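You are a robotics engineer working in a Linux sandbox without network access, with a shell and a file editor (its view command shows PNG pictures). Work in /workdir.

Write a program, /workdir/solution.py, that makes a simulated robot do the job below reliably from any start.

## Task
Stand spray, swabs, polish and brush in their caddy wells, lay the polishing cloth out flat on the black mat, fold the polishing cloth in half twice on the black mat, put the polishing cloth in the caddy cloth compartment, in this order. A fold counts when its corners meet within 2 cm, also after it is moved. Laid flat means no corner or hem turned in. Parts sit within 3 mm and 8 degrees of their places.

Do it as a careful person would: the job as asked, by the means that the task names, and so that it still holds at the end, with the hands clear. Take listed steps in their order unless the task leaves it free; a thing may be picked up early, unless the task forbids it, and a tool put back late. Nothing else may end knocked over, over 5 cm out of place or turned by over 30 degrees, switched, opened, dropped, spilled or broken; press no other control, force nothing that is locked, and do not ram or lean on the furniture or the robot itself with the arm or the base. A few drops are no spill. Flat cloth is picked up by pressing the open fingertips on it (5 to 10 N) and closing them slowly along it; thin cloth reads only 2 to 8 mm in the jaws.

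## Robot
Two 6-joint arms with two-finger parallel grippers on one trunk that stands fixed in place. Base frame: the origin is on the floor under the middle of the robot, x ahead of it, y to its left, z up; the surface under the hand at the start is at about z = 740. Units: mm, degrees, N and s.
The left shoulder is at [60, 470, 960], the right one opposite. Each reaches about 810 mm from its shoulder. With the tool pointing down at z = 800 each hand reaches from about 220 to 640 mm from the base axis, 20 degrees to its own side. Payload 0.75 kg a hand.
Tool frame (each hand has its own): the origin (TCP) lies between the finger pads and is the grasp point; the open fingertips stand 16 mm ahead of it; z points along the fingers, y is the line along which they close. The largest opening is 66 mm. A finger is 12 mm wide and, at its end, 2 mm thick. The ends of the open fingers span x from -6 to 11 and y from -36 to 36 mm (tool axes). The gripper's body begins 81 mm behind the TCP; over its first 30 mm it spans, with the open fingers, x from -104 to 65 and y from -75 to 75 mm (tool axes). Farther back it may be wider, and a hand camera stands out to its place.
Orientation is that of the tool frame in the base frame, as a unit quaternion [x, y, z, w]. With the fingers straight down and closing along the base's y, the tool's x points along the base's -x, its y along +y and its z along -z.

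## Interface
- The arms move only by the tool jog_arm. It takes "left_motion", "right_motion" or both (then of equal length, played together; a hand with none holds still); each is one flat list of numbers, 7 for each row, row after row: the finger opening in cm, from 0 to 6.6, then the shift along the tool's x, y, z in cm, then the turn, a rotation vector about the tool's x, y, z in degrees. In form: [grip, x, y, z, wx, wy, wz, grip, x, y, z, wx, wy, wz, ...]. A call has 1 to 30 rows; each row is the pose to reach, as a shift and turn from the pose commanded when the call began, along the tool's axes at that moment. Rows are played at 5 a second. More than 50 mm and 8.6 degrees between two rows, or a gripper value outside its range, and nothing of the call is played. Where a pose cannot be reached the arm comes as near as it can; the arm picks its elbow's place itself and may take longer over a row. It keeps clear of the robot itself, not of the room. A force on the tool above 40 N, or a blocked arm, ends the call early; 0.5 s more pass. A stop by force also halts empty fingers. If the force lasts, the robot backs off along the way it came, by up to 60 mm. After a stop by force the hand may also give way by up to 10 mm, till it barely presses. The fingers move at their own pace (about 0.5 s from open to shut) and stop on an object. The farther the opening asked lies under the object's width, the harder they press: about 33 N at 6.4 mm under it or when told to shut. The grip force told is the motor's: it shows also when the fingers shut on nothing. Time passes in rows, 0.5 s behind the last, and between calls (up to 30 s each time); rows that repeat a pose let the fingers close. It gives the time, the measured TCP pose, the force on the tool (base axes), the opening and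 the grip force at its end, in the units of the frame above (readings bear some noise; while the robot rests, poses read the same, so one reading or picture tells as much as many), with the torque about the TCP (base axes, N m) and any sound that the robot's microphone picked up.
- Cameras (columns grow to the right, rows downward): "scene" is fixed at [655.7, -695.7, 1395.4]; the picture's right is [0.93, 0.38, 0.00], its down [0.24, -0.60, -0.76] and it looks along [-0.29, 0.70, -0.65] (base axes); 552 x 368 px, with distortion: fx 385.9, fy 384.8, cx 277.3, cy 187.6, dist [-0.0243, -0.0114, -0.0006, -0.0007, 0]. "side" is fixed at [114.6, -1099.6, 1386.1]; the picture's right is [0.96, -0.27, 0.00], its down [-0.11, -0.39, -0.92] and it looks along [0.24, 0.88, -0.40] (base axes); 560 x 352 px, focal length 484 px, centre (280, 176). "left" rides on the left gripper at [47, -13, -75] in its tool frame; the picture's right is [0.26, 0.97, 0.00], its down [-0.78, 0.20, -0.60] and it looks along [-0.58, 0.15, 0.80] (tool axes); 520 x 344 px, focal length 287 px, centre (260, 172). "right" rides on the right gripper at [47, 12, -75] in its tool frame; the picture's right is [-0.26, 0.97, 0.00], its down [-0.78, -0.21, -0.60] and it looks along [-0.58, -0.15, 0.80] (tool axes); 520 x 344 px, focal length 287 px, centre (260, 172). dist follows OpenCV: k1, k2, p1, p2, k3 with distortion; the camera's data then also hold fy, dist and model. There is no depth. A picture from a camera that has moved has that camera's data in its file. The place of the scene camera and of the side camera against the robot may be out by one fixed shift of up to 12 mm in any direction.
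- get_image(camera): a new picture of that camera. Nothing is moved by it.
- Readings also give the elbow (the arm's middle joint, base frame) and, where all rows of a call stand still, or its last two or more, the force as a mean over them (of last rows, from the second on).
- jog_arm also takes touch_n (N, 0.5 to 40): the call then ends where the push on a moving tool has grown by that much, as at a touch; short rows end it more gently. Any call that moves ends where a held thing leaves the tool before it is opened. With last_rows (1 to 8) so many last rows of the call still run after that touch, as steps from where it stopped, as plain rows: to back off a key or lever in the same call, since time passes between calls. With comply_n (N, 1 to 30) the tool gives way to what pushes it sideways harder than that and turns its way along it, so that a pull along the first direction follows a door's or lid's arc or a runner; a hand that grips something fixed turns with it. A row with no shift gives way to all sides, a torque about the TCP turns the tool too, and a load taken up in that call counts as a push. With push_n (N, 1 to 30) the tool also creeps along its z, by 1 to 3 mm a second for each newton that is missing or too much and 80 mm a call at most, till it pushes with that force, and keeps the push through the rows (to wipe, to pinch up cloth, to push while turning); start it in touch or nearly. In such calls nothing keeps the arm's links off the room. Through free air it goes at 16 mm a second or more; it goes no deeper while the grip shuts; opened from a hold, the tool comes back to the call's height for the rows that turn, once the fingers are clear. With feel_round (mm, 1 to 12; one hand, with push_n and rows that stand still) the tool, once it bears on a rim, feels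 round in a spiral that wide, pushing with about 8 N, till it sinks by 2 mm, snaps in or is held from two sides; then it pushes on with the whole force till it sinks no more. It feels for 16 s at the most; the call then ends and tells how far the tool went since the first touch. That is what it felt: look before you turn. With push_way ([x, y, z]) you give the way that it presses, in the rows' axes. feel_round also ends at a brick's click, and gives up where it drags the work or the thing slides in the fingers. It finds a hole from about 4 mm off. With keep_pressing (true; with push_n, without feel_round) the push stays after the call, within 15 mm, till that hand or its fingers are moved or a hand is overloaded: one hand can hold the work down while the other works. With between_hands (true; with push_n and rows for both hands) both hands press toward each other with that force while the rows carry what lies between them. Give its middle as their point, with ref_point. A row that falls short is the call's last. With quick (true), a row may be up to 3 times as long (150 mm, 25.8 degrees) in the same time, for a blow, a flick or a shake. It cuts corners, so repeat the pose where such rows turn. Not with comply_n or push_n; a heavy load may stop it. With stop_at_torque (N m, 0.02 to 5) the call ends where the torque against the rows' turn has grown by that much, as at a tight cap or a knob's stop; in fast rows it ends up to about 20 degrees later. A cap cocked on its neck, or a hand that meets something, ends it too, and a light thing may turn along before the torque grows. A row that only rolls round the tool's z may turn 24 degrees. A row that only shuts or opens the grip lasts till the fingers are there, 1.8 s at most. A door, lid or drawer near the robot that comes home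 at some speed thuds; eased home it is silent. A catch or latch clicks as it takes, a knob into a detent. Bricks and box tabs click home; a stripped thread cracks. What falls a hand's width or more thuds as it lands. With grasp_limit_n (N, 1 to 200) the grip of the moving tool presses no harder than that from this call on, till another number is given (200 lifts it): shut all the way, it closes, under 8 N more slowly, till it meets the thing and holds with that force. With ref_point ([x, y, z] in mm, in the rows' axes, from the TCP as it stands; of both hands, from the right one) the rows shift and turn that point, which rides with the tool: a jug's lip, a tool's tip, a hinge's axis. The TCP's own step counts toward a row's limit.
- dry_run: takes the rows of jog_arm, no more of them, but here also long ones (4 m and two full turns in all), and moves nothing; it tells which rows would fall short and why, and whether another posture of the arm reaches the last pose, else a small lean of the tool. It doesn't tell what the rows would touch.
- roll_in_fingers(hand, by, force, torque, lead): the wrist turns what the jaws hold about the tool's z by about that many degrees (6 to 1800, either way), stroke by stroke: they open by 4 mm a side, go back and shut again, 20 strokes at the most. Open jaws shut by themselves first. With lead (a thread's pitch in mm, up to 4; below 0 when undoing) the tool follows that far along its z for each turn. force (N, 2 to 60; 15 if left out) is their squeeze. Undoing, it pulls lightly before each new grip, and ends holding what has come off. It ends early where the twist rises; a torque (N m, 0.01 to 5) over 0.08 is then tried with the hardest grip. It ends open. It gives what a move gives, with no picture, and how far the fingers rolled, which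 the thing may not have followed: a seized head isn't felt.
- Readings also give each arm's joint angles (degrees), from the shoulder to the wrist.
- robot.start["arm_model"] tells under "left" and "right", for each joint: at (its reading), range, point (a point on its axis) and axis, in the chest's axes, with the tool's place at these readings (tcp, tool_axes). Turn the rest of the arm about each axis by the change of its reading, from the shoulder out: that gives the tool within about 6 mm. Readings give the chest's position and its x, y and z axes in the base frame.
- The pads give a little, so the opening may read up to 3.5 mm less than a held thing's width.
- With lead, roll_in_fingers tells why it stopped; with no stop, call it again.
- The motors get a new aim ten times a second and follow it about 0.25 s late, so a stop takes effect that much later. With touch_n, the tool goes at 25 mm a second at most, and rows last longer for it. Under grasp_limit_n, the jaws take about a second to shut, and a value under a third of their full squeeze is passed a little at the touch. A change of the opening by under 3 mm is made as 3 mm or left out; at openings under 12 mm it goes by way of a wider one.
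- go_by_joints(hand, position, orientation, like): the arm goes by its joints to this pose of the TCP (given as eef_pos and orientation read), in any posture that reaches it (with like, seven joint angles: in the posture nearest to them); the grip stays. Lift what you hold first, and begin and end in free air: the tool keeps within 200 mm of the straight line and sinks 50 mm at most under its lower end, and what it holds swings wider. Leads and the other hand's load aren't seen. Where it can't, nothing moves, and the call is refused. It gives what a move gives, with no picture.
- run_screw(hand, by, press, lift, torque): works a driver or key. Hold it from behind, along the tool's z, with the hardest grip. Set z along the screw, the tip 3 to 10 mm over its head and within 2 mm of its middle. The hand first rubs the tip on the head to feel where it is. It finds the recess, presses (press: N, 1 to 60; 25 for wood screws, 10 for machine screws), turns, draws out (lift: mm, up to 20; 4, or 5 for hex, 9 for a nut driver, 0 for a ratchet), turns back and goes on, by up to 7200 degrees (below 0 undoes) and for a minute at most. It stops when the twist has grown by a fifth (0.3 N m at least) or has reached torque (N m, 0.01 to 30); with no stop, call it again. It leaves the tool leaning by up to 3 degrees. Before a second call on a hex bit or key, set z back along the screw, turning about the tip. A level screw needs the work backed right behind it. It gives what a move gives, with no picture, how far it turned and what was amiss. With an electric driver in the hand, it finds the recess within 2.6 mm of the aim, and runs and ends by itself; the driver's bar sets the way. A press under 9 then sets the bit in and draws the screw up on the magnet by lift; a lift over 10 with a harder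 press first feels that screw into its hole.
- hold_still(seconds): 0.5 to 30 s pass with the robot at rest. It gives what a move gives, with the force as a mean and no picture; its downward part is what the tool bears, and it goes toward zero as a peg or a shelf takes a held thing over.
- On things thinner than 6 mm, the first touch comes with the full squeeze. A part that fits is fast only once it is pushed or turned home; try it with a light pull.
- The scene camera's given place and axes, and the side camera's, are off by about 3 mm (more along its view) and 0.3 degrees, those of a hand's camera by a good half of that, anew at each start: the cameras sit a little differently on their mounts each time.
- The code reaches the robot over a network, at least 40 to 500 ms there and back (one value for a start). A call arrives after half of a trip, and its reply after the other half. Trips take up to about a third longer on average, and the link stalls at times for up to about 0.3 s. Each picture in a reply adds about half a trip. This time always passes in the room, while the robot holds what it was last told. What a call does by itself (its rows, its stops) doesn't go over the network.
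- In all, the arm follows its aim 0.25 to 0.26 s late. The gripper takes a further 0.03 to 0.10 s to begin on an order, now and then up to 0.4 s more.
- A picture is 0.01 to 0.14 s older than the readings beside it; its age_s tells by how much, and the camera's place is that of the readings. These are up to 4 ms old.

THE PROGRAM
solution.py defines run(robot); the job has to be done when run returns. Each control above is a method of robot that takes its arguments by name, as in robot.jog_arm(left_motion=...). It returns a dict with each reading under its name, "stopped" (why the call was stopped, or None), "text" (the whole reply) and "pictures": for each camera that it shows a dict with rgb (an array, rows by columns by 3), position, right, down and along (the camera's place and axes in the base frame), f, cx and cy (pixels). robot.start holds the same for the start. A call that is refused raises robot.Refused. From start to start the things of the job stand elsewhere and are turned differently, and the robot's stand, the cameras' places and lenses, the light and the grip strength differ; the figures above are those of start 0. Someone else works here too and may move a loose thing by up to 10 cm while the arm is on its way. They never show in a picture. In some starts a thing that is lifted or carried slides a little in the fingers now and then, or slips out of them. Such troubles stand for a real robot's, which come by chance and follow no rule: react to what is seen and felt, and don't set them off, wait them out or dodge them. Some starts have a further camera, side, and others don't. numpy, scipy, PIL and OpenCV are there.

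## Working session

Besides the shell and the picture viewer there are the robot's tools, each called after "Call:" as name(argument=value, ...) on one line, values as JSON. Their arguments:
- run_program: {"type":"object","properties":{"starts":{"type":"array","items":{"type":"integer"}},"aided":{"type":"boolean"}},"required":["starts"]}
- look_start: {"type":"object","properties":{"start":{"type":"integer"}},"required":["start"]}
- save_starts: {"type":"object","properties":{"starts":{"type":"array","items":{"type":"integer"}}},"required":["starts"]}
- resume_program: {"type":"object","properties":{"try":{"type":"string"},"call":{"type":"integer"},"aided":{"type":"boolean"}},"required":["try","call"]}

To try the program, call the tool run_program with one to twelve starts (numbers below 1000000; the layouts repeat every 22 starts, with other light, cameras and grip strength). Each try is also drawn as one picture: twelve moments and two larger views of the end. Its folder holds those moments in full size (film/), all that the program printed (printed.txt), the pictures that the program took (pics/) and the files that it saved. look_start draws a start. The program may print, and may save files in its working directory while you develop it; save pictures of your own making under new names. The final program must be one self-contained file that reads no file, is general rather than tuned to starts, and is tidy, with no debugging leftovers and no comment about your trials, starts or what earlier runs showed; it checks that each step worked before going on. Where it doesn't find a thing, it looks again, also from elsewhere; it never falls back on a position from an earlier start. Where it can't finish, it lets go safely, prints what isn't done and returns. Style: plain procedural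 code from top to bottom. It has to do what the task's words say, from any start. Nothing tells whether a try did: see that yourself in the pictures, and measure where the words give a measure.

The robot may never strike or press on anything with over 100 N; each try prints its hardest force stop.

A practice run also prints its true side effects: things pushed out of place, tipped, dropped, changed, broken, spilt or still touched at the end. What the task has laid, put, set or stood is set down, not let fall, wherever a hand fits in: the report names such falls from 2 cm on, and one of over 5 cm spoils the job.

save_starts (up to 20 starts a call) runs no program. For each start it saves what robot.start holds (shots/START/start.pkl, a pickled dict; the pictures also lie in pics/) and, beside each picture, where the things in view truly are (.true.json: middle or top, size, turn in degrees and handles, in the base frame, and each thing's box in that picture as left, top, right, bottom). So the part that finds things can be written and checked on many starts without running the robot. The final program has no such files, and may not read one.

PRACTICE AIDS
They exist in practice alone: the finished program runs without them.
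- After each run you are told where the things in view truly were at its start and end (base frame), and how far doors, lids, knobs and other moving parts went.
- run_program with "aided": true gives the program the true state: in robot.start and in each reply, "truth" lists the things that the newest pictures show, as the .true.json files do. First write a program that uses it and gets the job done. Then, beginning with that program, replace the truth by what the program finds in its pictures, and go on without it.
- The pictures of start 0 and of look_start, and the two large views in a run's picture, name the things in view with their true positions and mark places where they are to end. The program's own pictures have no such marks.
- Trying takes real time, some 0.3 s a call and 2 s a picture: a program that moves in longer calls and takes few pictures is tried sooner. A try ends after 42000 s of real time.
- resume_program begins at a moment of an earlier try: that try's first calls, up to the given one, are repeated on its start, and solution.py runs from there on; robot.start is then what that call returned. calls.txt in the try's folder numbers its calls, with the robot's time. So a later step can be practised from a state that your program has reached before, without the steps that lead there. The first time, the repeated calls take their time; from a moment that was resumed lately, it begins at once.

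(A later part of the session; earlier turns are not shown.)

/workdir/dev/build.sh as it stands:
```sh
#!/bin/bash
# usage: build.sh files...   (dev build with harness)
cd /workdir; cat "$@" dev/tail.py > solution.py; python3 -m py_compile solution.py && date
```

```bash
cd /workdir && cat src/c_hands.py
```

```text
# ---------------------------------------------------------------- handling cloth
# A grip is the place of the fingertips on the table with the tool's yaw and lean: (xy, yaw, lean).

# balls that enclose a hand: middle in the tool's frame, and radius
HAND_BALLS = np.array([(-80, 0, -112, 30), (0, -40, -95, 34), (0, 40, -95, 34), (45, 0, -85, 20),
                       (0, 0, -150, 45), (0, 0, -200, 45), (0, 0, -40, 26)], float)
PLATFORM_FRONT, PLATFORM_TOP = 173.0, 848.0
SIGN = {"left": 1, "right": -1}
# height of the fingertips when they close on a ridge, and by how much they lift it at first
RIDGE, LIFT = 15.0, 12.0


def hand_gap(first, second):
    a, b = (p + HAND_BALLS[:, :3] @ axes.T for p, axes in (first, second))
    return (norm(a[:, None] - b) - HAND_BALLS[:, 3] - HAND_BALLS[:, 3:]).min()


def room_between(goals):
    """The free room between the hands at their (position, axes), both truly and as the robot reads them."""
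    return min(hand_gap(*goals.values()), hand_gap(*(as_read(hand, *goal) for hand, goal in goals.items())))


def tip_pose(grip, height=0.0):
    """The tool pose whose lowest fingertip edge is this high over the grip's place."""
    xy, yaw, lean = grip
    axes = tool_axes(yaw, lean)
    return at(xy, TABLE + height) - TIP * axes[:, 2] - np.interp(lean, [-0.15, 0.15], [-6, 9]) * axes[:, 0], axes


def fingertips(hand):
    p, axes = pose(hand)
    return p + TIP * axes[:, 2]


def clear_of_room(p, axes, lowest=CADDY_TOP):
    """The hand's body keeps off the robot's platform and the caddy, and elsewhere well above lowest."""
    middles, radii = p + HAND_BALLS[:-1, :3] @ axes.T, HAND_BALLS[:-1, 3:]
    over_caddy = (np.abs(to_frame(frame("caddy"), middles)) < CADDY_HALF + radii).all(1)
    x, _, z = (middles - radii).T
    return (z > np.where(x < PLATFORM_FRONT, PLATFORM_TOP, np.where(over_caddy, CADDY_TOP, lowest) + 12)).all()


def grip_options(hand, xy, yaws, turn=0.0, end=None):
    """The grips at a place that the hand reaches and can then turn on its way to end, each with a cost."""
    now, later, options = outward(hand, xy), outward(hand, xy if end is None else end), []
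    for yaw in now + wrap(np.asarray(yaws) - now):
        twist = max(abs(yaw - now), abs(yaw + turn - later))
        for lean in np.radians(np.arange(-28, 41, 4)) if twist < 2.6 else []:
            poses = [tip_pose((xy, yaw, lean), height) for height in (0, 50)]
            if all(reachable(hand, *goal) for goal in poses) and clear_of_room(*poses[0]):
                options.append((abs(lean) + lean ** 2 + 0.05 * twist ** 2, (xy, yaw, lean)))
    return sorted(options, key=lambda option: option[0])


def best_grips(options, room=17.0, heights=()):
    """The cheapest grips of one or two hands that leave this room between them, also at these heights, or None."""
    for choice in sorted(product(*options.values()), key=lambda choice: sum(cost for cost, _ in choice)):
        grips = {hand: grip for hand, (_, grip) in zip(options, choice)}
        poses = ({hand: air_pose(hand, grip, height) if height else tip_pose(grip) for hand, grip in grips.items()}
                 for height in (0, *heights))
        if len(grips) == 1 or all(room_between(goals) > room for goals in poses):
            return grips
    return None


def air_pose(hand, grip, height, way=None, roll=0.0):
    """Holds the fingertips over a grip's place, tipped towards the heading way by roll, or as reach demands."""
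    p, axes = tip_pose(grip, height)
    tip, out = p + TIP * axes[:, 2], outward(hand, p)
    way = out if way is None else way
    limits = -0.6, max(0.6, roll + 0.1)
    tips = (tipped(tipped(axes, way, np.clip(angle, *limits)), out, abs(angle - np.clip(angle, *limits)))
            for angle in sorted(np.arange(-1.48, 1.5, 0.04), key=lambda angle: abs(angle - roll)))
    poses = ((tip - TIP * option[:, 2], option) for option in tips)
    free = (goal for goal in poses if reachable(hand, *goal) and (height > 60 or clear_of_room(*goal, TABLE)))
    return next(free, (p, axes))


def shifted(grips, shift):
    return {hand: (xy + shift, yaw, lean) for hand, (xy, yaw, lean) in grips.items()}


def between(first, last, share):
    """Grips part of the way from first to last; the line between two hands turns rather than shortens."""
    middles = [np.mean([grip[0] for grip in grips.values()], 0) for grips in (first, last)]
    grips = {}
    for hand in first:
        a, b = first[hand][0] - middles[0], last[hand][0] - middles[1]
        arm = direction(heading(a) + share * wrap(heading(b) - heading(a))) * (norm(a) + share * (norm(b) - norm(a)))
        grips[hand] = (middles[0] + share * (middles[1] - middles[0]) + arm,
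                       *(u + share * (v - u) for u, v in zip(first[hand][1:], last[hand][1:])))
    return grips


def nudge(shifts, speed):
    """Moves each hand by its shift."""
    move({hand: [(aim(hand)[0] + shift, aim(hand)[1])] for hand, shift in shifts.items()}, speed)


def lower(goals, slope=UP):
    """Takes the hands down a slope to their (position, axes) while working off the sideways error."""
    drop = max(pose(hand)[0][2] - goal[0][2] for hand, goal in goals.items())
    for height in np.linspace(drop, 0, int(max(drop, 0) / 7) + 2)[1:]:
        for hand in goals:
            rebase(hand, 0.7, 0.4)
        move({hand: [(p + height * slope, axes)] for hand, (p, axes) in goals.items()}, 45 * norm(slope))


def press(hand, force):
    """Presses the fingertips down; they stay pressed until the hand is moved."""
    play({hand: [(*aim(hand), S.opening[hand])] * 10}, push_n=force,
         push_way=[float(v) for v in -S.command[hand][1][2]])


def work_fingers(hands, opening, force, anchor=np.zeros(3)):
    """Slowly takes the pressing fingertips to an opening; the finger on the side of anchor stays where it is."""
    for _ in range(3):
        count = int(max(abs(grip_width(hand) - opening) for hand in hands) / 4.5) + 2
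        rows = {hand: [(aim(hand)[0] + anchor * (grip_width(hand) - width) / 2, aim(hand)[1], width)
                       for width in [*np.linspace(grip_width(hand), opening, count)[1:], opening]] for hand in hands}
        if not play(rows, **({"push_n": force} if force else {})):
            break


def hover(cloth, grips, opening, radius):
    """Brings the fingertips over their places, after a look at the outline within a radius of each.

    Returns the poses just above the cloth, or None if it is no longer there.
    """
    move({hand: [air_pose(hand, grip, 170), air_pose(hand, grip, 115)] for hand, grip in grips.items()},
         openings={hand: opening for hand in grips})
    shifts = {hand: sight_shift(look(hand), cloth, grip[0], radius) for hand, grip in grips.items()}
    dbg("shifts", shifts)
    if any(shift is None for shift in shifts.values()):
        return None
    goals = {hand: tip_pose((xy + shifts[hand], yaw, lean), cloth.z - TABLE + 4)
             for hand, (xy, yaw, lean) in grips.items()}
    move({hand: [(p + 35 * UP, axes)] for hand, (p, axes) in goals.items()})
    return goals


def touch_down(goals, force):
    lower(goals)
    for hand in goals if force else []:
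        press(hand, force)
    dbg("pressed", {hand: (pose(hand)[0] - goals[hand][0], S.opening[hand] and snap(hand) and "") for hand in goals})


def rise(goals, height, speed=40.0):
    """Lifts pressing hands off the table, to this height above their (position, axes)."""
    nudge({hand: height * UP for hand in goals}, speed)
    for hand in goals:
        rebase(hand, 0.8, 0.3)
    move({hand: [(p + height * UP, axes)] for hand, (p, axes) in goals.items()}, speed)


def put_back(goals, opening):
    """Sets down what the fingers have caught, and spreads it out again."""
    lower(goals)
    work_fingers(goals, 16.0, 0)
    for hand in goals:
        press(hand, 6.0)
    work_fingers(goals, opening, 6.0)
    rise(goals, 28)


def pinch(cloth, grips, opening, radius, force=7.0, thickest=5.0, anchor=np.zeros(3)):
    """Presses the open fingertips on the cloth and closes them along it; tells whether every hand holds it."""
    def holds(most):
        return all(0.7 < grip_width(hand) < most for hand in grips)

    goals = hover(cloth, grips, opening, radius)
    if not goals:
        return False
    touch_down(goals, force)
    work_fingers(grips, 0.0, force, anchor)
    goals = {hand: (p + anchor * opening / 2, axes) for hand, (p, axes) in goals.items()}
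    if max(map(grip_width, grips)) > thickest:
        dbg("thick", [grip_width(hand) for hand in grips])
        play({hand: [(*aim(hand), 0.0)] * 10 for hand in grips})
    dbg("shut", [grip_width(hand) for hand in grips])
    if holds(thickest + 1):
        rise(goals, 28)
    if holds(thickest):
        return True
    dbg("TRY put back", [grip_width(hand) for hand in grips], mism())
    put_back(goals, opening + 10)
    return False


def plan_ridge(first, last):
    """The left hand's pose over the grip first that lets the right one come nearest, and its grips up to last."""
    (spine, left_yaw, _), (hem, yaw, _) = first, last
    way = at(unit(hem - spine), 0)
    tip = at(spine, TABLE + 28) + 3 * way
    leaned = [rot(roll * way) @ tipped(tool_axes(left_yaw), heading(way), angle)
              for roll, angle in product((0, 0.15, -0.15, 0.3), np.arange(0.8, 0.2, -0.04))]
    raised = [(tip - TIP * axes[:, 2], axes) for axes in leaned]
    raised = [goal for goal in raised if reachable("left", *goal) and clear_of_room(*goal, TABLE)]

    def beside(lefts, xy):
        return next(((left, grip) for (_, grip), left in product(grip_options("right", xy, [yaw]), lefts)
                     if room_between({"left": left, "right": tip_pose(grip, RIDGE + LIFT)}) > 22), None)

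    for xy in np.linspace(spine + 40 * way[:2], hem, 16):
        if choice := beside(raised, xy):
            stations = [beside(choice[:1], place) for place in np.linspace(xy, hem, 4)[:-1]]
            return choice[0], [grip for _, grip in filter(None, stations)] + [last]
    return tip_pose(first, 28), [last]


def cloth_beyond(hand, out):
    """How far the cloth reaches beyond the pressing fingertips in the direction out."""
    axes = pose(hand)[1]
    tip = fingertips(hand) + (9 if axes[2, 0] < 0 else -6) * axes[:, 0]
    lines = tip + np.arange(-18, 19, 6)[:, None, None] * axes[:, 1] + np.arange(0, 14, 0.5)[:, None] * out
    return 0.5 * np.median((cloth_layers([snap(hand)], lines, tip[2] - 1)[0] > 0.35).sum(1))


def pinch_spine(goal, out):
    """The left hand pinches a fold just inside its edge; farther in or out it would get the top layer alone.

    Returns how far from the goal it has taken hold, or None.
    """
    p, axes = goal
    for attempt in range(6):
        left = {"left": (p, axes)}
        go("left", p + 22 * UP, axes, 80, 35.0)
        touch_down(left, 6.0)
        excess = cloth_beyond("left", out) - 5.25
        dbg("TRY beyond", excess + 5.25)
        if abs(excess) > 2 + 0.4 * attempt and attempt < 3:
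            rise(left, 14)
        else:
            work_fingers(left, 0.0, 6.0)
            dbg("shut", grip_width("left"), snap("left") and "", snap("right") and "", mism())
            if 2.15 < grip_width("left") < 6:
                rise(left, 22)
                return p - goal[0]
            put_back(left, 41.0)
        p = p + np.clip(excess, -4, 4) * out
    return None


def slide_on_ridge(grip):
    """Takes the right hand to a grip, its fingers open only so far that they still keep the ridge upright."""
    goals = {"right": tip_pose(grip, RIDGE)}
    work_fingers(goals, 23.0, 0)
    go("right", *tip_pose(grip, RIDGE + 4), 35)
    lower(goals)
    settle(goals)


def walk_ridge(stations, way):
    """The right hand closes on a ridge at each of these grips in turn; tells whether it ends up holding two layers.

    Where the ridge's end is bunched up, it takes hold a little farther back against the direction way.
    """
    p, axes = tip_pose(stations[0], RIDGE + LIFT + 2)
    go("right", p - 26 * axes[:, 2], axes, 80, 40.0)
    go("right", p, axes, 60)
    for index, grip in enumerate(stations):
        right = {"right": tip_pose(grip, RIDGE)}
        if index:
            slide_on_ridge(grip)
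        else:
            lower(right)
            settle(right)
        dbg("air", pose("right")[0] - right["right"][0], snap("right") and "")
        work_fingers(right, 3.0, 0)
        dbg("step", grip_width("right"), snap("right") and "", mism())
        if index < 2:
            rise(right, LIFT / (index + 1))
    xy, yaw, lean = stations[-1]
    for back in (0, 0, 10, 20):
        if back:
            slide_on_ridge((xy - back * way[:2], yaw, lean))
        else:
            work_fingers(["right"], 14.0, 0)
        work_fingers(["right"], 0.0, 0)
        dbg("step", grip_width("right"), snap("right") and "", mism())
        if grip_width("right") < 5:
            break
    return 2.7 < grip_width("right") < 5.5


def pinch_both_layers(cloth, grips):
    """The left hand lifts a spine into a ridge, and the right hand carries this on, pinch by pinch, to the open edge.

    So both layers bend at the same place. Returns None if both hands hold, else the kind of failure.
    """
    goals = hover(cloth, grips, 35.0, 170)
    if not goals:
        return "miss"
    seen = {hand: shifted(grips, (goals[hand][0] - tip_pose(grips[hand])[0])[:2])[hand] for hand in HANDS}
    way = at(unit(seen["right"][0] - seen["left"][0]), 0)
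    raised, stations = plan_ridge(*seen.values())
    aside = aim("right")[0] + 25 * way + 10 * UP, aim("right")[1]
    go("right", *aside)
    shift = pinch_spine(goals["left"], -way)
    if shift is None:
        return "miss"
    raised = raised[0] + shift, raised[1]
    go("left", *raised, 40)
    settle({"left": raised}, 2.5, 2)
    dbg("TRY tip", int(np.degrees(np.arccos(-raised[1][2, 2]))), [int(norm(xy - seen["left"][0])) for xy, _, _ in stations], mism())
    if walk_ridge(stations, way):
        return None
    work_fingers(["right"], 40.0, 0)
    move({"right": [(aim("right")[0] + 36 * UP + 8 * way, aim("right")[1]), aside]}, 60)
    put_back({"left": goals["left"]}, 50.0)
    return "slip"


def stroke(cloth, grips, shifts):
    """Presses the shut fingertips on the cloth and draws it along by each hand's shift; tells whether it was there."""
    goals = hover(cloth, grips, 0.0, 80)
    if goals:
        touch_down(goals, 4.0)
        nudge(shifts, 30)
        rise({hand: (p + shifts[hand], axes) for hand, (p, axes) in goals.items()}, 28, 20)
    return bool(goals)


def stretch(cloth, places, inset, distance):
    """Presses the shut fingertips inside a left and a right place of the outline, and draws each out by distance.

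    They ease off before they rise, or the cloth would be left askew. Tells whether the hands reach the places.
    """
    out, options = at(unit(places[0] - places[1]), 0), {}
    for hand, place in zip(HANDS, places):
        xy, end = (place + (share * distance - inset) * SIGN[hand] * out[:2] for share in (0, 0.8))
        options[hand] = [(cost, (xy, *grip[1:])) for cost, grip in grip_options(hand, end, [outward(hand, xy)])[:2]]
    grips = best_grips(options)
    if goals := grips and hover(cloth, grips, 0.0, 60):
        touch_down(goals, 8.0)
        nudge({hand: distance * SIGN[hand] * out for hand in HANDS}, 12)
        S.reading = S.robot.hold_still(seconds=2)
        dbg("ironed", mism())
        nudge({hand: -11 * SIGN[hand] * out for hand in HANDS}, 20)
        rise({hand: (p + (distance - 11) * SIGN[hand] * out, axes) for hand, (p, axes) in goals.items()}, 28, 20)
    return bool(grips)


def carry(stations, way, speed):
    """Takes the holding hands through stations of (grips, height, roll towards the heading way)."""
    move({hand: [air_pose(hand, grips[hand], height, way, roll) for grips, height, roll in stations]
          for hand in stations[0][0]}, speed)
    for hand in stations[0][0]:
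        rebase(hand, 0.5, 0.3)


def lay(ends, way, path):
    """Brings the hands back to their ends against the heading way, along a path of (distance, height, roll)."""
    def in_reach(distance, height):
        return all(reachable(hand, *air_pose(hand, grip, height, way))
                   for hand, grip in shifted(ends, distance * direction(way)).items())

    for distance, height, roll in path:
        distance = next((less for less in range(distance, distance - 60, -10) if in_reach(less, height)), distance)
        carry([(shifted(ends, distance * direction(way)), height, roll)], way, 80)
        if distance == 0: dbg("lay", [grip_width(hand) for hand in ends], mism(way))


def drag_lay(grips, ends, way, path):
    """Lifts pinched cloth till it hangs at the start of a path, and lays it out behind the hands along that path."""
    reach, top, _ = path[0]
    above = shifted(ends, min(reach, 210) * direction(way))
    carry([(grips, top / 2, 0), (grips, top, 0)], way, 90)
    carry([(between(grips, above, share), top, 0) for share in (0.25, 0.5, 0.75, 1)], way, 90)
    lay(ends, way, path[:1])
    S.reading = S.robot.hold_still(seconds=1)
    dbg("hang", [grip_width(hand) for hand in grips], mism(way))
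    lay(ends, way, path[1:])


def let_go(ends, way, height=7.0, roll=0.35):
    """Lowers the pinched cloth, opens the fingers and draws them back."""
    lower({hand: air_pose(hand, grip, height, way, roll) for hand, grip in ends.items()})
    work_fingers(ends, 24.0, 0)
    backs = shifted(ends, -30 * np.tan(roll) * direction(way))
    move({hand: [air_pose(hand, grip, height + 42, way, roll)] for hand, grip in backs.items()}, 60)


def smooth_out(ends, inward):
    """Sets a pinched hem down and spreads it out.

    The fingertips land moving towards the heading inward, so that the hem stays behind instead of turning under.
    """
    sweep = 14 * at(direction(inward), 0)
    goals = {hand: tip_pose(grip, 5.0) for hand, grip in shifted(ends, sweep[:2]).items()}
    lower(goals, UP - sweep / 22)
    work_fingers(ends, 16.0, 0)
    for hand in ends:
        press(hand, 6.0)
    dbg("down", mism())
    work_fingers(ends, 56.0, 6.0)
    rise(goals, 50, 80)
```

```bash
cd /workdir && cat src/c_see.py src/z_main.py; cat dev/final.py; cat dev/dist.py; cat dev/stages.py
```

```text
# ---------------------------------------------------------------- seeing the cloth

SIDE = 298.0
CELL = 1.5


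def cloth_colour(view):
    """How much each pixel looks like the light blue cloth, also where it has a pale sheen or is overexposed."""
    r, g, b = np.moveaxis(view.rgb / view.light[..., None], -1, 0)
    blue = np.maximum(ramp(b - r, 0.12, 0.42), ramp(b - r, 0.1, 0.2) * ramp(view.light, 150, 190))
    glare = ramp(view.raw[..., 2] * 1.0, 235, 250) * ramp(view.raw[..., 1] * 1.0 - view.raw[..., 0], 10, 25)
    return np.maximum(blue * ramp(b - g, -0.05, 0.05) * ramp(g - r, 0.03, 0.13), glare)


def cloth_layers(views, xy, z):
    """For each view, how cloth-coloured these points look; nan where it does not see them."""
    layers = []
    for view in views:
        pixels = project(view, at(xy, z))
        layers.append(np.where(sample(view.free, pixels) > 0.99, sample(cloth_colour(view), pixels), np.nan))
    return np.array(layers)


def map_cloth(views, z=TABLE + 2):
    """The anticlockwise outline, in steps of 1 mm, of what all views show as cloth at this height, or None."""
    grid = table_grid(frame("mat")[:2] + [20, 60], (380, 440), CELL)
    shown = (np.nan_to_num(np.fmin.reduce(cloth_layers(views, grid, z))) > 0.5).astype(np.uint8)
    for operation, size in ((cv2.MORPH_OPEN, 3), (cv2.MORPH_CLOSE, 5)):
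        shown = cv2.morphologyEx(shown, operation, np.ones((size, size), np.uint8))
    contours = cv2.findContours(shown, cv2.RETR_EXTERNAL, cv2.CHAIN_APPROX_NONE)[0]
    contour = max(contours, key=cv2.contourArea, default=None)
    if contour is None or cv2.contourArea(contour) * CELL ** 2 < 3000:
        return None
    edge = gaussian_filter1d(grid[contour[:, 0, 1], contour[:, 0, 0]], 1.2, axis=0, mode="wrap")
    if cv2.contourArea(edge.astype(np.float32), True) < 0:
        edge = edge[::-1]
    length = np.r_[0, np.cumsum(norm(np.diff(edge, axis=0)))]
    edge = np.stack([np.interp(np.arange(length[-1]), length, column) for column in edge.T], -1)
    inward = unit(np.roll(edge, -2, 0) - np.roll(edge, 2, 0))[:, ::-1] * [-1, 1]
    edge -= CELL / 2 * inward
    moments = cv2.moments(edge.astype(np.float32))
    unseen = np.isnan(cloth_layers(views, edge - 5 * inward, z)).all(0)
    return SimpleNamespace(views=views, z=z, edge=edge, inward=inward, unseen=edge[unseen],
                           share=moments["m00"] / SIDE ** 2,
                           middle=np.array([moments["m10"], moments["m01"]]) / moments["m00"])


def see_cloth():
    """Maps the cloth with both hands' cameras, and looks again where its outline leaves their sight."""
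    cloth = map_cloth([snap("scene")])
    guess, apart, views = cloth.middle if cloth else frame("mat")[:2], 70.0, []
    for _ in range(3):
        for hand in HANDS:
            across = direction(outward(hand, guess) + np.pi / 2)
            for shift in (-apart, apart):
                views.append(calibrate(snap_at(hand, at(guess + shift * across, TABLE), 400, row=0.05)))
            park(hand)
        cloth = map_cloth(views)
        if cloth and len(cloth.unseen) < 8:
            break
        guess, apart = (cloth.unseen.mean(0), apart) if cloth else (frame("mat")[:2], 2 * apart)
    return cloth


def sight_shift(view, cloth, point, radius):
    """How far the outline round a point lies from where it was mapped; None if the cloth is no longer there."""
    lines = cloth.edge[:, None] + cloth.inward[:, None] * np.arange(-11.75, 12, 0.5)[:, None]
    profiles = cloth_layers([view], lines, cloth.z)[0]
    seen = np.isfinite(profiles).all(1)
    found = seen & (profiles[:, :3].mean(1) < 0.3) & (profiles[:, -3:].mean(1) > 0.7)
    dbg("sight_shift", view.name, seen.sum(), found.sum())
    if found.sum() < 0.45 * seen.sum():
        return None
    found &= norm(cloth.edge - point) < radius
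    normals, depths = cloth.inward[found], 12 - 0.5 * (profiles[found] > 0.5).sum(1)
    return np.linalg.solve(normals.T @ normals + 8 * np.eye(2), normals.T @ depths)


def fit_line(points):
    """A point on the line through these points, and its direction from the first to the last."""
    middle = points.mean(0)
    along = np.linalg.svd(points - middle, full_matrices=False)[2][0]
    return middle, along * np.sign(along @ (points[-1] - points[0]))


def crossing(first, second):
    (a, u), (b, v) = first, second
    return a + u * np.linalg.lstsq(np.c_[u, -v], b - a, rcond=None)[0][0]


def fit_box(cloth, way):
    """The outline as a four-sided figure, seen along about the heading way.

    Gives the least rectangle's yaw, depth and width; the corners (near right, far right, far left, near left),
    the outline's tips next to them, how far these fall short and the distance from each tip to the next;
    and the depth of the outline's deepest hollow.
    """
    middle, _, angle = cv2.minAreaRect(cloth.edge.astype(np.float32))
    yaw = way + wrap(4 * (np.radians(angle) - way)) / 4
    local = to_frame(np.r_[middle, yaw], cloth.edge)
    half = np.abs(local).max(0)
    nearest = np.c_[half + local, half - local].argmin(1)
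    lines = []
    for side in range(4):
        points = cloth.edge[nearest == side]
        kept = points if len(points) > 20 else cloth.edge
        for _ in range(4):
            a, u = fit_line(kept)
            off = np.abs((kept - a) @ [u[1], -u[0]])
            kept = kept[off <= np.percentile(off, 88)]
        lines.append((a, u))
    corners = np.array([crossing(lines[side], lines[(side + 1) % 4]) for side in range(4)])
    tips = cloth.edge[(cloth.edge @ direction(yaw + np.radians([-135, -45, 45, 135]))).argmax(0)]
    hull = cv2.convexHull(cloth.edge.astype(np.float32))
    return SimpleNamespace(yaw=yaw, depth=2 * half[0], width=2 * half[1], corners=corners, tips=tips,
                           dents=norm(cloth.edge[:, None] - corners).min(0), sides=norm(np.roll(tips, -1, 0) - tips),
                           hollow=max(cv2.pointPolygonTest(hull, tuple(point), True) for point in cloth.edge[::3]))


def find_corners(cloth):
    """The points of the outline, each with how much it looks like one of the cloth's own corners lying flat."""
    edge, count = cloth.edge, len(cloth.edge)
    ahead, behind = unit(np.roll(edge, -18, 0) - edge), unit(edge - np.roll(edge, 18, 0))
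    bend = np.arctan2(behind[:, 0] * ahead[:, 1] - behind[:, 1] * ahead[:, 0], (ahead * behind).sum(1))
    disc = table_grid((0, 0), (12, 12), 1.0).reshape(-1, 2)
    disc = disc[norm(disc) < 12]
    corners = []
    for i in np.flatnonzero((bend > 0.45) & (bend == maximum_filter1d(bend, 31, mode="wrap"))):
        lines = [fit_line(edge[(i + sign * np.arange(5, 26)) % count]) for sign in (1, -1)]
        point = crossing(*lines) if norm(crossing(*lines) - edge[i]) < 10 else edge[i]
        angle, bisector = np.arccos(np.clip(lines[0][1] @ lines[1][1], -1, 1)), unit(lines[0][1] + lines[1][1])
        inside = unit(disc) @ bisector > np.cos(angle / 2)
        wrong = np.abs(cloth_layers(cloth.views, point + disc, TABLE + 2) - inside).mean(1)
        wrong = wrong[np.isfinite(wrong)].mean() if np.isfinite(wrong).any() else 0.2
        quality = 1 / (1 + ((angle - np.pi / 2) / 0.35) ** 2) / (1 + (wrong / 0.1) ** 3)
        corners.append(SimpleNamespace(index=i, point=point, bisector=heading(bisector), quality=quality))
    return corners


# ---------------------------------------------------------------- the job

def set_down():
    """Lowers whatever a hand still holds till it bears on something, and lets go of it."""
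    for hand in HANDS:
        if S.opening[hand] < 1 and grip_width(hand) > 0.7:
            creep(hand, at(pose(hand)[0], TABLE + TIP + 8), aim(hand)[1], 6, free_above=np.inf)
            set_grip(hand, min(grip_width(hand) + 22, OPEN))


def run(robot):
    begin(robot); variant(STARTS.index(START))
    try:
        park(*HANDS)
        find_mat()
        find_caddy()
        for name in BOTTLES:
            stand_bottle(name)
        fold_and_stow_cloth()
    except (Unfinished, robot.Refused) as reason:
        set_down()
        undone = [name for name in BOTTLES if name not in S.filled] + ["polishing cloth"]
        print(f"Not done: {', '.join(undone)} ({reason})")
    park(*HANDS)
"""final.py [out]: builds the tidy single file from src"""
import re,sys,ast
src=''.join(open(f'/workdir/src/{n}.py').read() for n in ('a_core','b_bottles','c_see','c_hands','d_cloth','z_main'))
out=[]
for l in src.split('\n'):
    t=l.strip()
    if re.match(r'(if .*: )?dbg\(',t) or t.startswith(('report(','if stop_here(','labels = [true_corner')): continue
    out.append(l)
s='\n'.join(out).replace('; variant(STARTS.index(START))','').replace('for rank, hold in enumerate(holds):','for hold in holds:')
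for k,v in {'steps':'40','gaps':'(32.0, 28.0, 28.0)'}.items(): s=s.replace(f'V["{k}"]',v)
bad=re.findall(r'\b(dbg|truth|TRUE|V|variant|STARTS|START|stop_here|mism|report|true_corner|checkpoint)\b',s); assert not bad,bad
ast.parse(s); open(sys.argv[1] if len(sys.argv)>1 else '/workdir/solution.py','w').write(s); print(len(out),'lines; longest',max(map(len,out)))
import sys,numpy as np,json
for l in sys.stdin:
    n,c=l.split(None,1); c=np.array(json.loads(c),float); D=np.linalg.norm(c[:,None]-c,axis=-1)
    print(n,'max %.1f'%D.max(),'adj',D[[0,1,2,3],[1,2,3,0]].round(1),'diag',D[[0,1],[2,3]].round(1),'xy max %.1f'%np.linalg.norm(c[:,None,:2]-c[:,:2],axis=-1).max())
"""stages.py out stage rundirs: one hand picture per run at a stage (0 flat, 1 half, 2 quarter, 3 squared, -1 end), found by the long fold-2 gap"""
import sys,glob,json,cv2,numpy as np
out,stage=sys.argv[1],int(sys.argv[2]); tiles=[]
num=lambda p:int(p.split('/')[-1].split('_')[0])
for d in sys.argv[3:]:
    P=sorted(glob.glob(d+'/pics/*.png'),key=num); sc=[num(p) for p in P if 'scene' in p][2:]
    gaps=np.diff(sc); k=np.flatnonzero(gaps>66)[-1]
    n=sc[-1] if stage<0 else sc[k-1+stage]
    best=None
    for p in [p for p in P if n<num(p)<=n+12][:4]:
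        im=cv2.imread(p); f=im.astype(float); m=((f[...,0]-f[...,2])/(f.mean(2)+10)>0.25)&(f[...,0]>=f[...,1]-4)&(f.mean(2)>90)
        _,lab,st,ce=cv2.connectedComponentsWithStats(m.astype(np.uint8)); i=1+st[1:,4].argmax()
        c=json.load(open(p[:-3]+'json')); R=np.array([c['right'],c['down'],c['along']]); o=np.array(c['position'])
        ys,xs=np.nonzero(lab==i); r=np.c_[(xs-c['cx'])/c['f'],(ys-c['cy'])/c['f'],np.ones(len(xs))]@R; t=(742-o[2])/r[:,2]; w=o+r*t[:,None]
        area=(t**3).sum()/abs(742-o[2])/c['f']**2
        if best is None or area>best[0]: best=(area,im,R,o,c,(w[:,:2].min(0)+w[:,:2].max(0))/2)
    _,im,R,o,c,mid=best; half=(200,190,125,125,150)[stage]; N=400
    g=np.linspace(half,-half,N); X,Y=np.meshgrid(g+mid[0],g+mid[1],indexing='ij'); l=(np.stack([X,Y,X*0+742],-1)-o)@R.T
    t=cv2.remap(im,(l[...,0]/l[...,2]*c['f']+c['cx']).astype(np.float32),(l[...,1]/l[...,2]*c['f']+c['cy']).astype(np.float32),cv2.INTER_CUBIC)
    cv2.putText(t,f"{d.split('start')[-1]} @{n}",(4,16),0,0.55,(0,255,255),1); tiles.append(t)
tiles+=[tiles[0]*0]*(-len(tiles)%4)
cv2.imwrite(out,np.vstack([np.hstack(tiles[i:i+4]) for i in range(0,len(tiles),4)]))
```

```bash
cd /workdir && ls runs | tail -40 && ls runs/054_start1024 && ls runs/054_start1024/film | head -20 && cat dev/v.py dev/b.sh dev/r2.py && cat dev/recal.py
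```

```text
052_start22001
052_start22003
052_start22004
052_start22005
052_start22008
052_start22010
052_start22012
052_start22014
052_start22016
052_start22019
052_start22020
052_start22021
053_start1000
053_start1001
053_start1002
053_start1003
053_start1004
053_start1005
053_start1006
053_start1007
053_start1008
053_start1009
053_start1010
053_start1011
054_start1012
054_start1013
054_start1014
054_start1015
054_start1016
054_start1017
054_start1018
054_start1019
054_start1020
054_start1021
054_start1022
054_start1024
055_start1013
056_start1013
057_start1013
058_start1013
calls.txt
film
film.png
pics
printed.txt
solution.py
00_0s.png
01_35s.png
02_69s.png
03_104s.png
04_146s.png
05_197s.png
06_247s.png
07_335s.png
08_443s.png
09_550s.png
10_609s.png
11_671s.png
STARTS=[22001,22003,22004,22005,22008,22010,22012,22014,22016,22019,22020,22021]
def variant(k):
    V.update(steps=16,gaps=[(32.,32.,32.),(26.,26.,26.),(34.,26.,20.)][k%3])
    dbg('variant',V)
def stop_here(history,cloth,box):
    return len(_LOG)>760
cd /workdir; dev/build.sh src/a_core.py src/b_bottles.py src/c_see.py src/c_hands.py src/d_cloth.py src/z_main.py dev/common.py ${1:-dev/v.py}
def stop_here(history,cloth,box): return len(history)>3 and history[-1] not in ('miss','straighten','slip') or len(_LOG)>220
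def run(robot):
    begin(robot); cloth=restore(robot,'../view/cp_054_1013.pkl')['cloth']; S.opening=dict.fromkeys(HANDS,0.0); V.update(steps=8)
    S.command={h:(np.array(S.reading[h+'_eef_pos']),Rotation.from_quat(S.reading[h+'_orientation']).as_matrix()) for h in HANDS}
    box=fit_box(cloth,frame('mat')[2]-ASKEW)
    near_right, far_right, far_left, near_left = box.corners
    spine, hem = (near_left + near_right) / 2, (far_left + far_right) / 2
    end = on_mat(max(150, 400 - on_mat(0, 0)[0]), np.clip(-41 - frame("mat")[1], -56, 84))
    grips, ends = line_grips([spine, hem], (2.7, 20.0), end, BACKWARDS - np.pi / 2)
    way=at(unit(hem-spine),0); goals={h:tip_pose(grips[h],6) for h in HANDS}
    aside=goals['right'][0]+45*UP+25*way,goals['right'][1]
    work_fingers(["right"], 40.0, 0)
    move({"right": [(aim("right")[0] + 36 * UP + 8 * way, aim("right")[1]), aside]}, 60)
    put_back({"left": goals["left"]}, 50.0)
    fold_and_stow_cloth()
"""recal.py run lastpic: rebuilds the calibration of a final-build run from its pictures -> runs/<run>/cp_re.pkl"""
import sys,glob,json,pickle,cv2,numpy as np
exec(open('dev/final_053.py').read())
d='runs/'+sys.argv[1].replace('_','_start',1); last=int(sys.argv[2]); num=lambda p:int(p.split('/')[-1].split('_')[0])
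MOUNT={'left':np.array([[.26,.97,0],[-.78,.2,-.6],[-.58,.15,.8]]).T,'right':np.array([[-.26,.97,0],[-.78,-.21,-.6],[-.58,-.15,.8]]).T}
S.x,S.covariance=np.zeros(36),np.diag(STATE_SIGMA**2); S.balance={n:np.ones(3) for n in(*HANDS,'scene')}; S.lit=dict.fromkeys(HANDS,0)
S.calibrated,S.filled,S.bottles,S.caddy_known=set(),set(),{},False; S.reading={}
def view(p):
    name=p.split('_')[-1][:-4]; c=json.load(open(p[:-3]+'json')); c['rgb']=cv2.imread(p)[...,::-1].copy()
    if name in HANDS:
        A=Rotation.from_matrix(np.array([c['right'],c['down'],c['along']]).T@MOUNT[name].T).as_matrix(); q=inverse(name,np.array(c['position'])-A@HAND_CAMERA[name][0],A)
        q=q*[-1,1,1,-1,1,-1] if name=='left' else q; S.reading[name+'_joint angles']=np.degrees(np.insert(q,2,0)); S.reading[name+'_grip_width']=66
    return make_view(name,c)
P=[p for p in sorted(glob.glob(d+'/pics/*.png'),key=num) if num(p)]
v=view(P[0]); S.x[SLOT['mat']]=search_body([v],'mat'); calibrate(v)
for p in P[1:7]: calibrate(view(p))
vs=[view(p) for p in P[7:10]]; S.x[SLOT['caddy']]=search_body(vs,'caddy'); S.covariance[SLOT['caddy']]=S.covariance[:,SLOT['caddy']]=0; loosen('caddy',8,.04); S.caddy_known=True
for p in P[7:16]: calibrate(view(p))
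S.filled=set(BOTTLES); cloth=None
for i,p in enumerate(P):
    if i and 'scene' in p and num(p)<=last: loosen('caddy',3,.02); cloth=map_cloth([calibrate(view(q)) for q in P[i+1:i+5]]); print(num(p),[v.fits for v in cloth.views],round(cloth.share,2))
print(frame('mat'),frame('caddy')); cloth.views=[]; del S.reading
pickle.dump((vars(S),dict(cloth=cloth)),open('view/cp_'+sys.argv[1]+'.pkl','wb'))
```

```bash
cd /workdir && grep -h "route" runs/05[12]_*/dbg.txt | head -40; for d in runs/05[12]_*; do echo $d $(grep -h "in_compartment" $d/dbg.txt | tail -1); done
```

```text
[378 t544] route [ -68.8 -254.9  -60.   -40.    63.    29. ] [12.6 37.   3.7]
[381 t494] route [ -71.1 -255.9  -60.   -40.    63.    29. ] [17.8 37.6  4. ]
[402 t513] route [ -71.9 -206.7  -50.   -40.    63.    29. ] [17.9 32.1  4.1]
[376 t482] route [ -69.4 -252.   -60.   -40.    63.    29. ] [16.1 37.4  3.9]
[378 t592] route [ -67.9 -249.5  -60.   -40.    63.    29. ] [22.5 38.9  4.5]
[373 t555] route [ -78.2 -224.8  -60.   -40.    58.    24. ] [20.3 34.8  3.4]
[404 t599] route [ -73.  -267.3  -60.   -40.    58.    24. ] [11.1 36.6  4.1]
[387 t608] route [ -74.2 -272.8  -60.   -40.    58.    24. ] [13.4 37.   4.4]
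[418 t590] route [ -74.6 -222.4  -60.   -40.    58.    24. ] [21.7 35.9  3.8]
[388 t572] route [ -67.2 -257.   -60.   -40.    63.    29. ] [16.  38.2  4.2]
[400 t686] route [ -74.7 -262.4  -60.   -40.    63.    29. ] [16.5 36.9  3.7]
[376 t496] route [ -74.9 -216.5  -60.   -40.    63.    29. ] [17.8 34.5  2.6]
[557 t733] route [ -68.  -257.8  -70.   -40.    53.    31. ] [18.5 40.6  5.5]
[679 t1025] route [ -60.4 -306.2  -70.   -40.    53.    31. ] [12.6 43.   6.6]
[566 t649] route [ -60.6 -320.5  -70.   -40.    53.    31. ] [-0.2 41.8  6. ]
[613 t845] route [ -23.4 -297.7  -60.   -60.    53.    31. ] [12.9 47.5 13. ]
[581 t786] route [ -71.8 -343.5  -80.   -40.    53.    31. ] [17.7 44.2  4.5]
[573 t692] route [ -45.6 -232.9  -50.   -40.    53.    31. ] [17.1 39.7 10.3]
[560 t774] route [ -76.5 -212.9  -60.   -40.    53.    31. ] [19.5 34.3  5.3]
[602 t864] route [ -67.6 -224.6  -60.   -40.    53.    31. ] [13.4 35.5  5.8]
[645 t836] route [ -65.1 -283.1  -70.   -40.    53.    31. ] [19.9 42.3  6.3]
[597 t882] route [ -67.2 -246.3  -60.   -40.    53.    31. ] [19.3 38.3  7. ]
[679 t838] route [ -67.  -234.9  -60.   -40.    53.    31. ] [14.9 36.7  6.4]
[685 t952] route [ -73.4 -245.2  -70.   -40.    53.    31. ] [15.  38.1  4.5]
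runs/051_start22011 [476 t674] in_compartment [24.4 8.6] [-55. -76.] [105.9 90.2]
runs/051_start924 [496 t634] in_compartment [18.8 13.2] [-63.2 -69.6] [102.1 93.3]
runs/051_start926 [438 t563] in_compartment [19.7 12.5] [-59.3 -70. ] [103.4 95.1]
runs/051_start935 [491 t620] in_compartment [22.8 8.1] [-61.8 -74.3] [105.8 87.2]
runs/051_start946 [476 t734] in_compartment [23. 10.7] [-56.9 -69.7] [103.1 89.5]
runs/051_start948 [490 t718] in_compartment [17.1 10.5] [-65.1 -71.8] [103.1 91.5]
runs/051_start957 [439 t654] in_compartment [14.6 19.7] [-62.6 -55.5] [94.7 99.1]
runs/051_start968 [423 t668] in_compartment [12.7 17.7] [-68.6 -62.9] [94.5 97.5]
runs/051_start970 [453 t648] in_compartment [ 8.9 21. ] [-67.5 -59.8] [89. 99.5]
runs/051_start979 [423 t626] in_compartment [19.2 8.1] [-62.1 -74.6] [99.8 90.6]
runs/051_start990 [437 t756] in_compartment [19.1 11.1] [-58.9 -70.1] [100.3 91.8]
runs/051_start992 [492 t637] in_compartment [16.6 13.5] [-63.1 -67.1] [97.4 92. ]
runs/052_start22001 [631 t838] in_compartment [11.3 17.9] [-72.2 -55. ] [88.2 98. ]
runs/052_start22003 [791 t1223] in_compartment [ 2.8 21. ] [-78.6 -57.5] [82.3 98. ]
runs/052_start22004 [640 t746] in_compartment [12. 13.] [-72.8 -67.2] [96.1 93.6]
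runs/052_start22005 [649 t905] in_compartment [16.3 5.3] [-72.4 -87.4] [103.7 93.1]
runs/052_start22008 [654 t904] in_compartment [ 9.4 15.4] [-70.3 -64.6] [89.9 92.7]
runs/052_start22010 [610 t741] in_compartment [12.1 5.7] [-74.3 -81.8] [100.8 91.9]
runs/052_start22012 [634 t877] in_compartment [11.5 15.2] [-71.3 -67.2] [94.1 93.8]
runs/052_start22014 [675 t979] in_compartment [10.9 14.9] [-68.9 -66.7] [92.2 93.2]
runs/052_start22016 [800 t1049] in_compartment [15.3 17. ] [-64.3 -59.3] [91.5 97.6]
runs/052_start22019 [672 t1004] in_compartment [14.3 7.6] [-68.5 -71.6] [94.9 87.5]
runs/052_start22020 [791 t996] in_compartment [13.7 11.9] [-71.9 -66.2] [94. 93.]
runs/052_start22021 [762 t1064] in_compartment [15.6 16.1] [-67.6 -62.8] [96.7 94.2]
```

```bash
cd /workdir && python3 dev/stages.py view/e54.png -1 runs/054_start* && tail -30 runs/054_start1024/printed.txt; tail -5 runs/054_start1024/calls.txt | cut -c1-200
```

```text
503 665.2 s get_image
504 666.5 s jog_arm
505 666.5 s get_image
506 669.4 s jog_arm
507 670.6 s jog_arm
```

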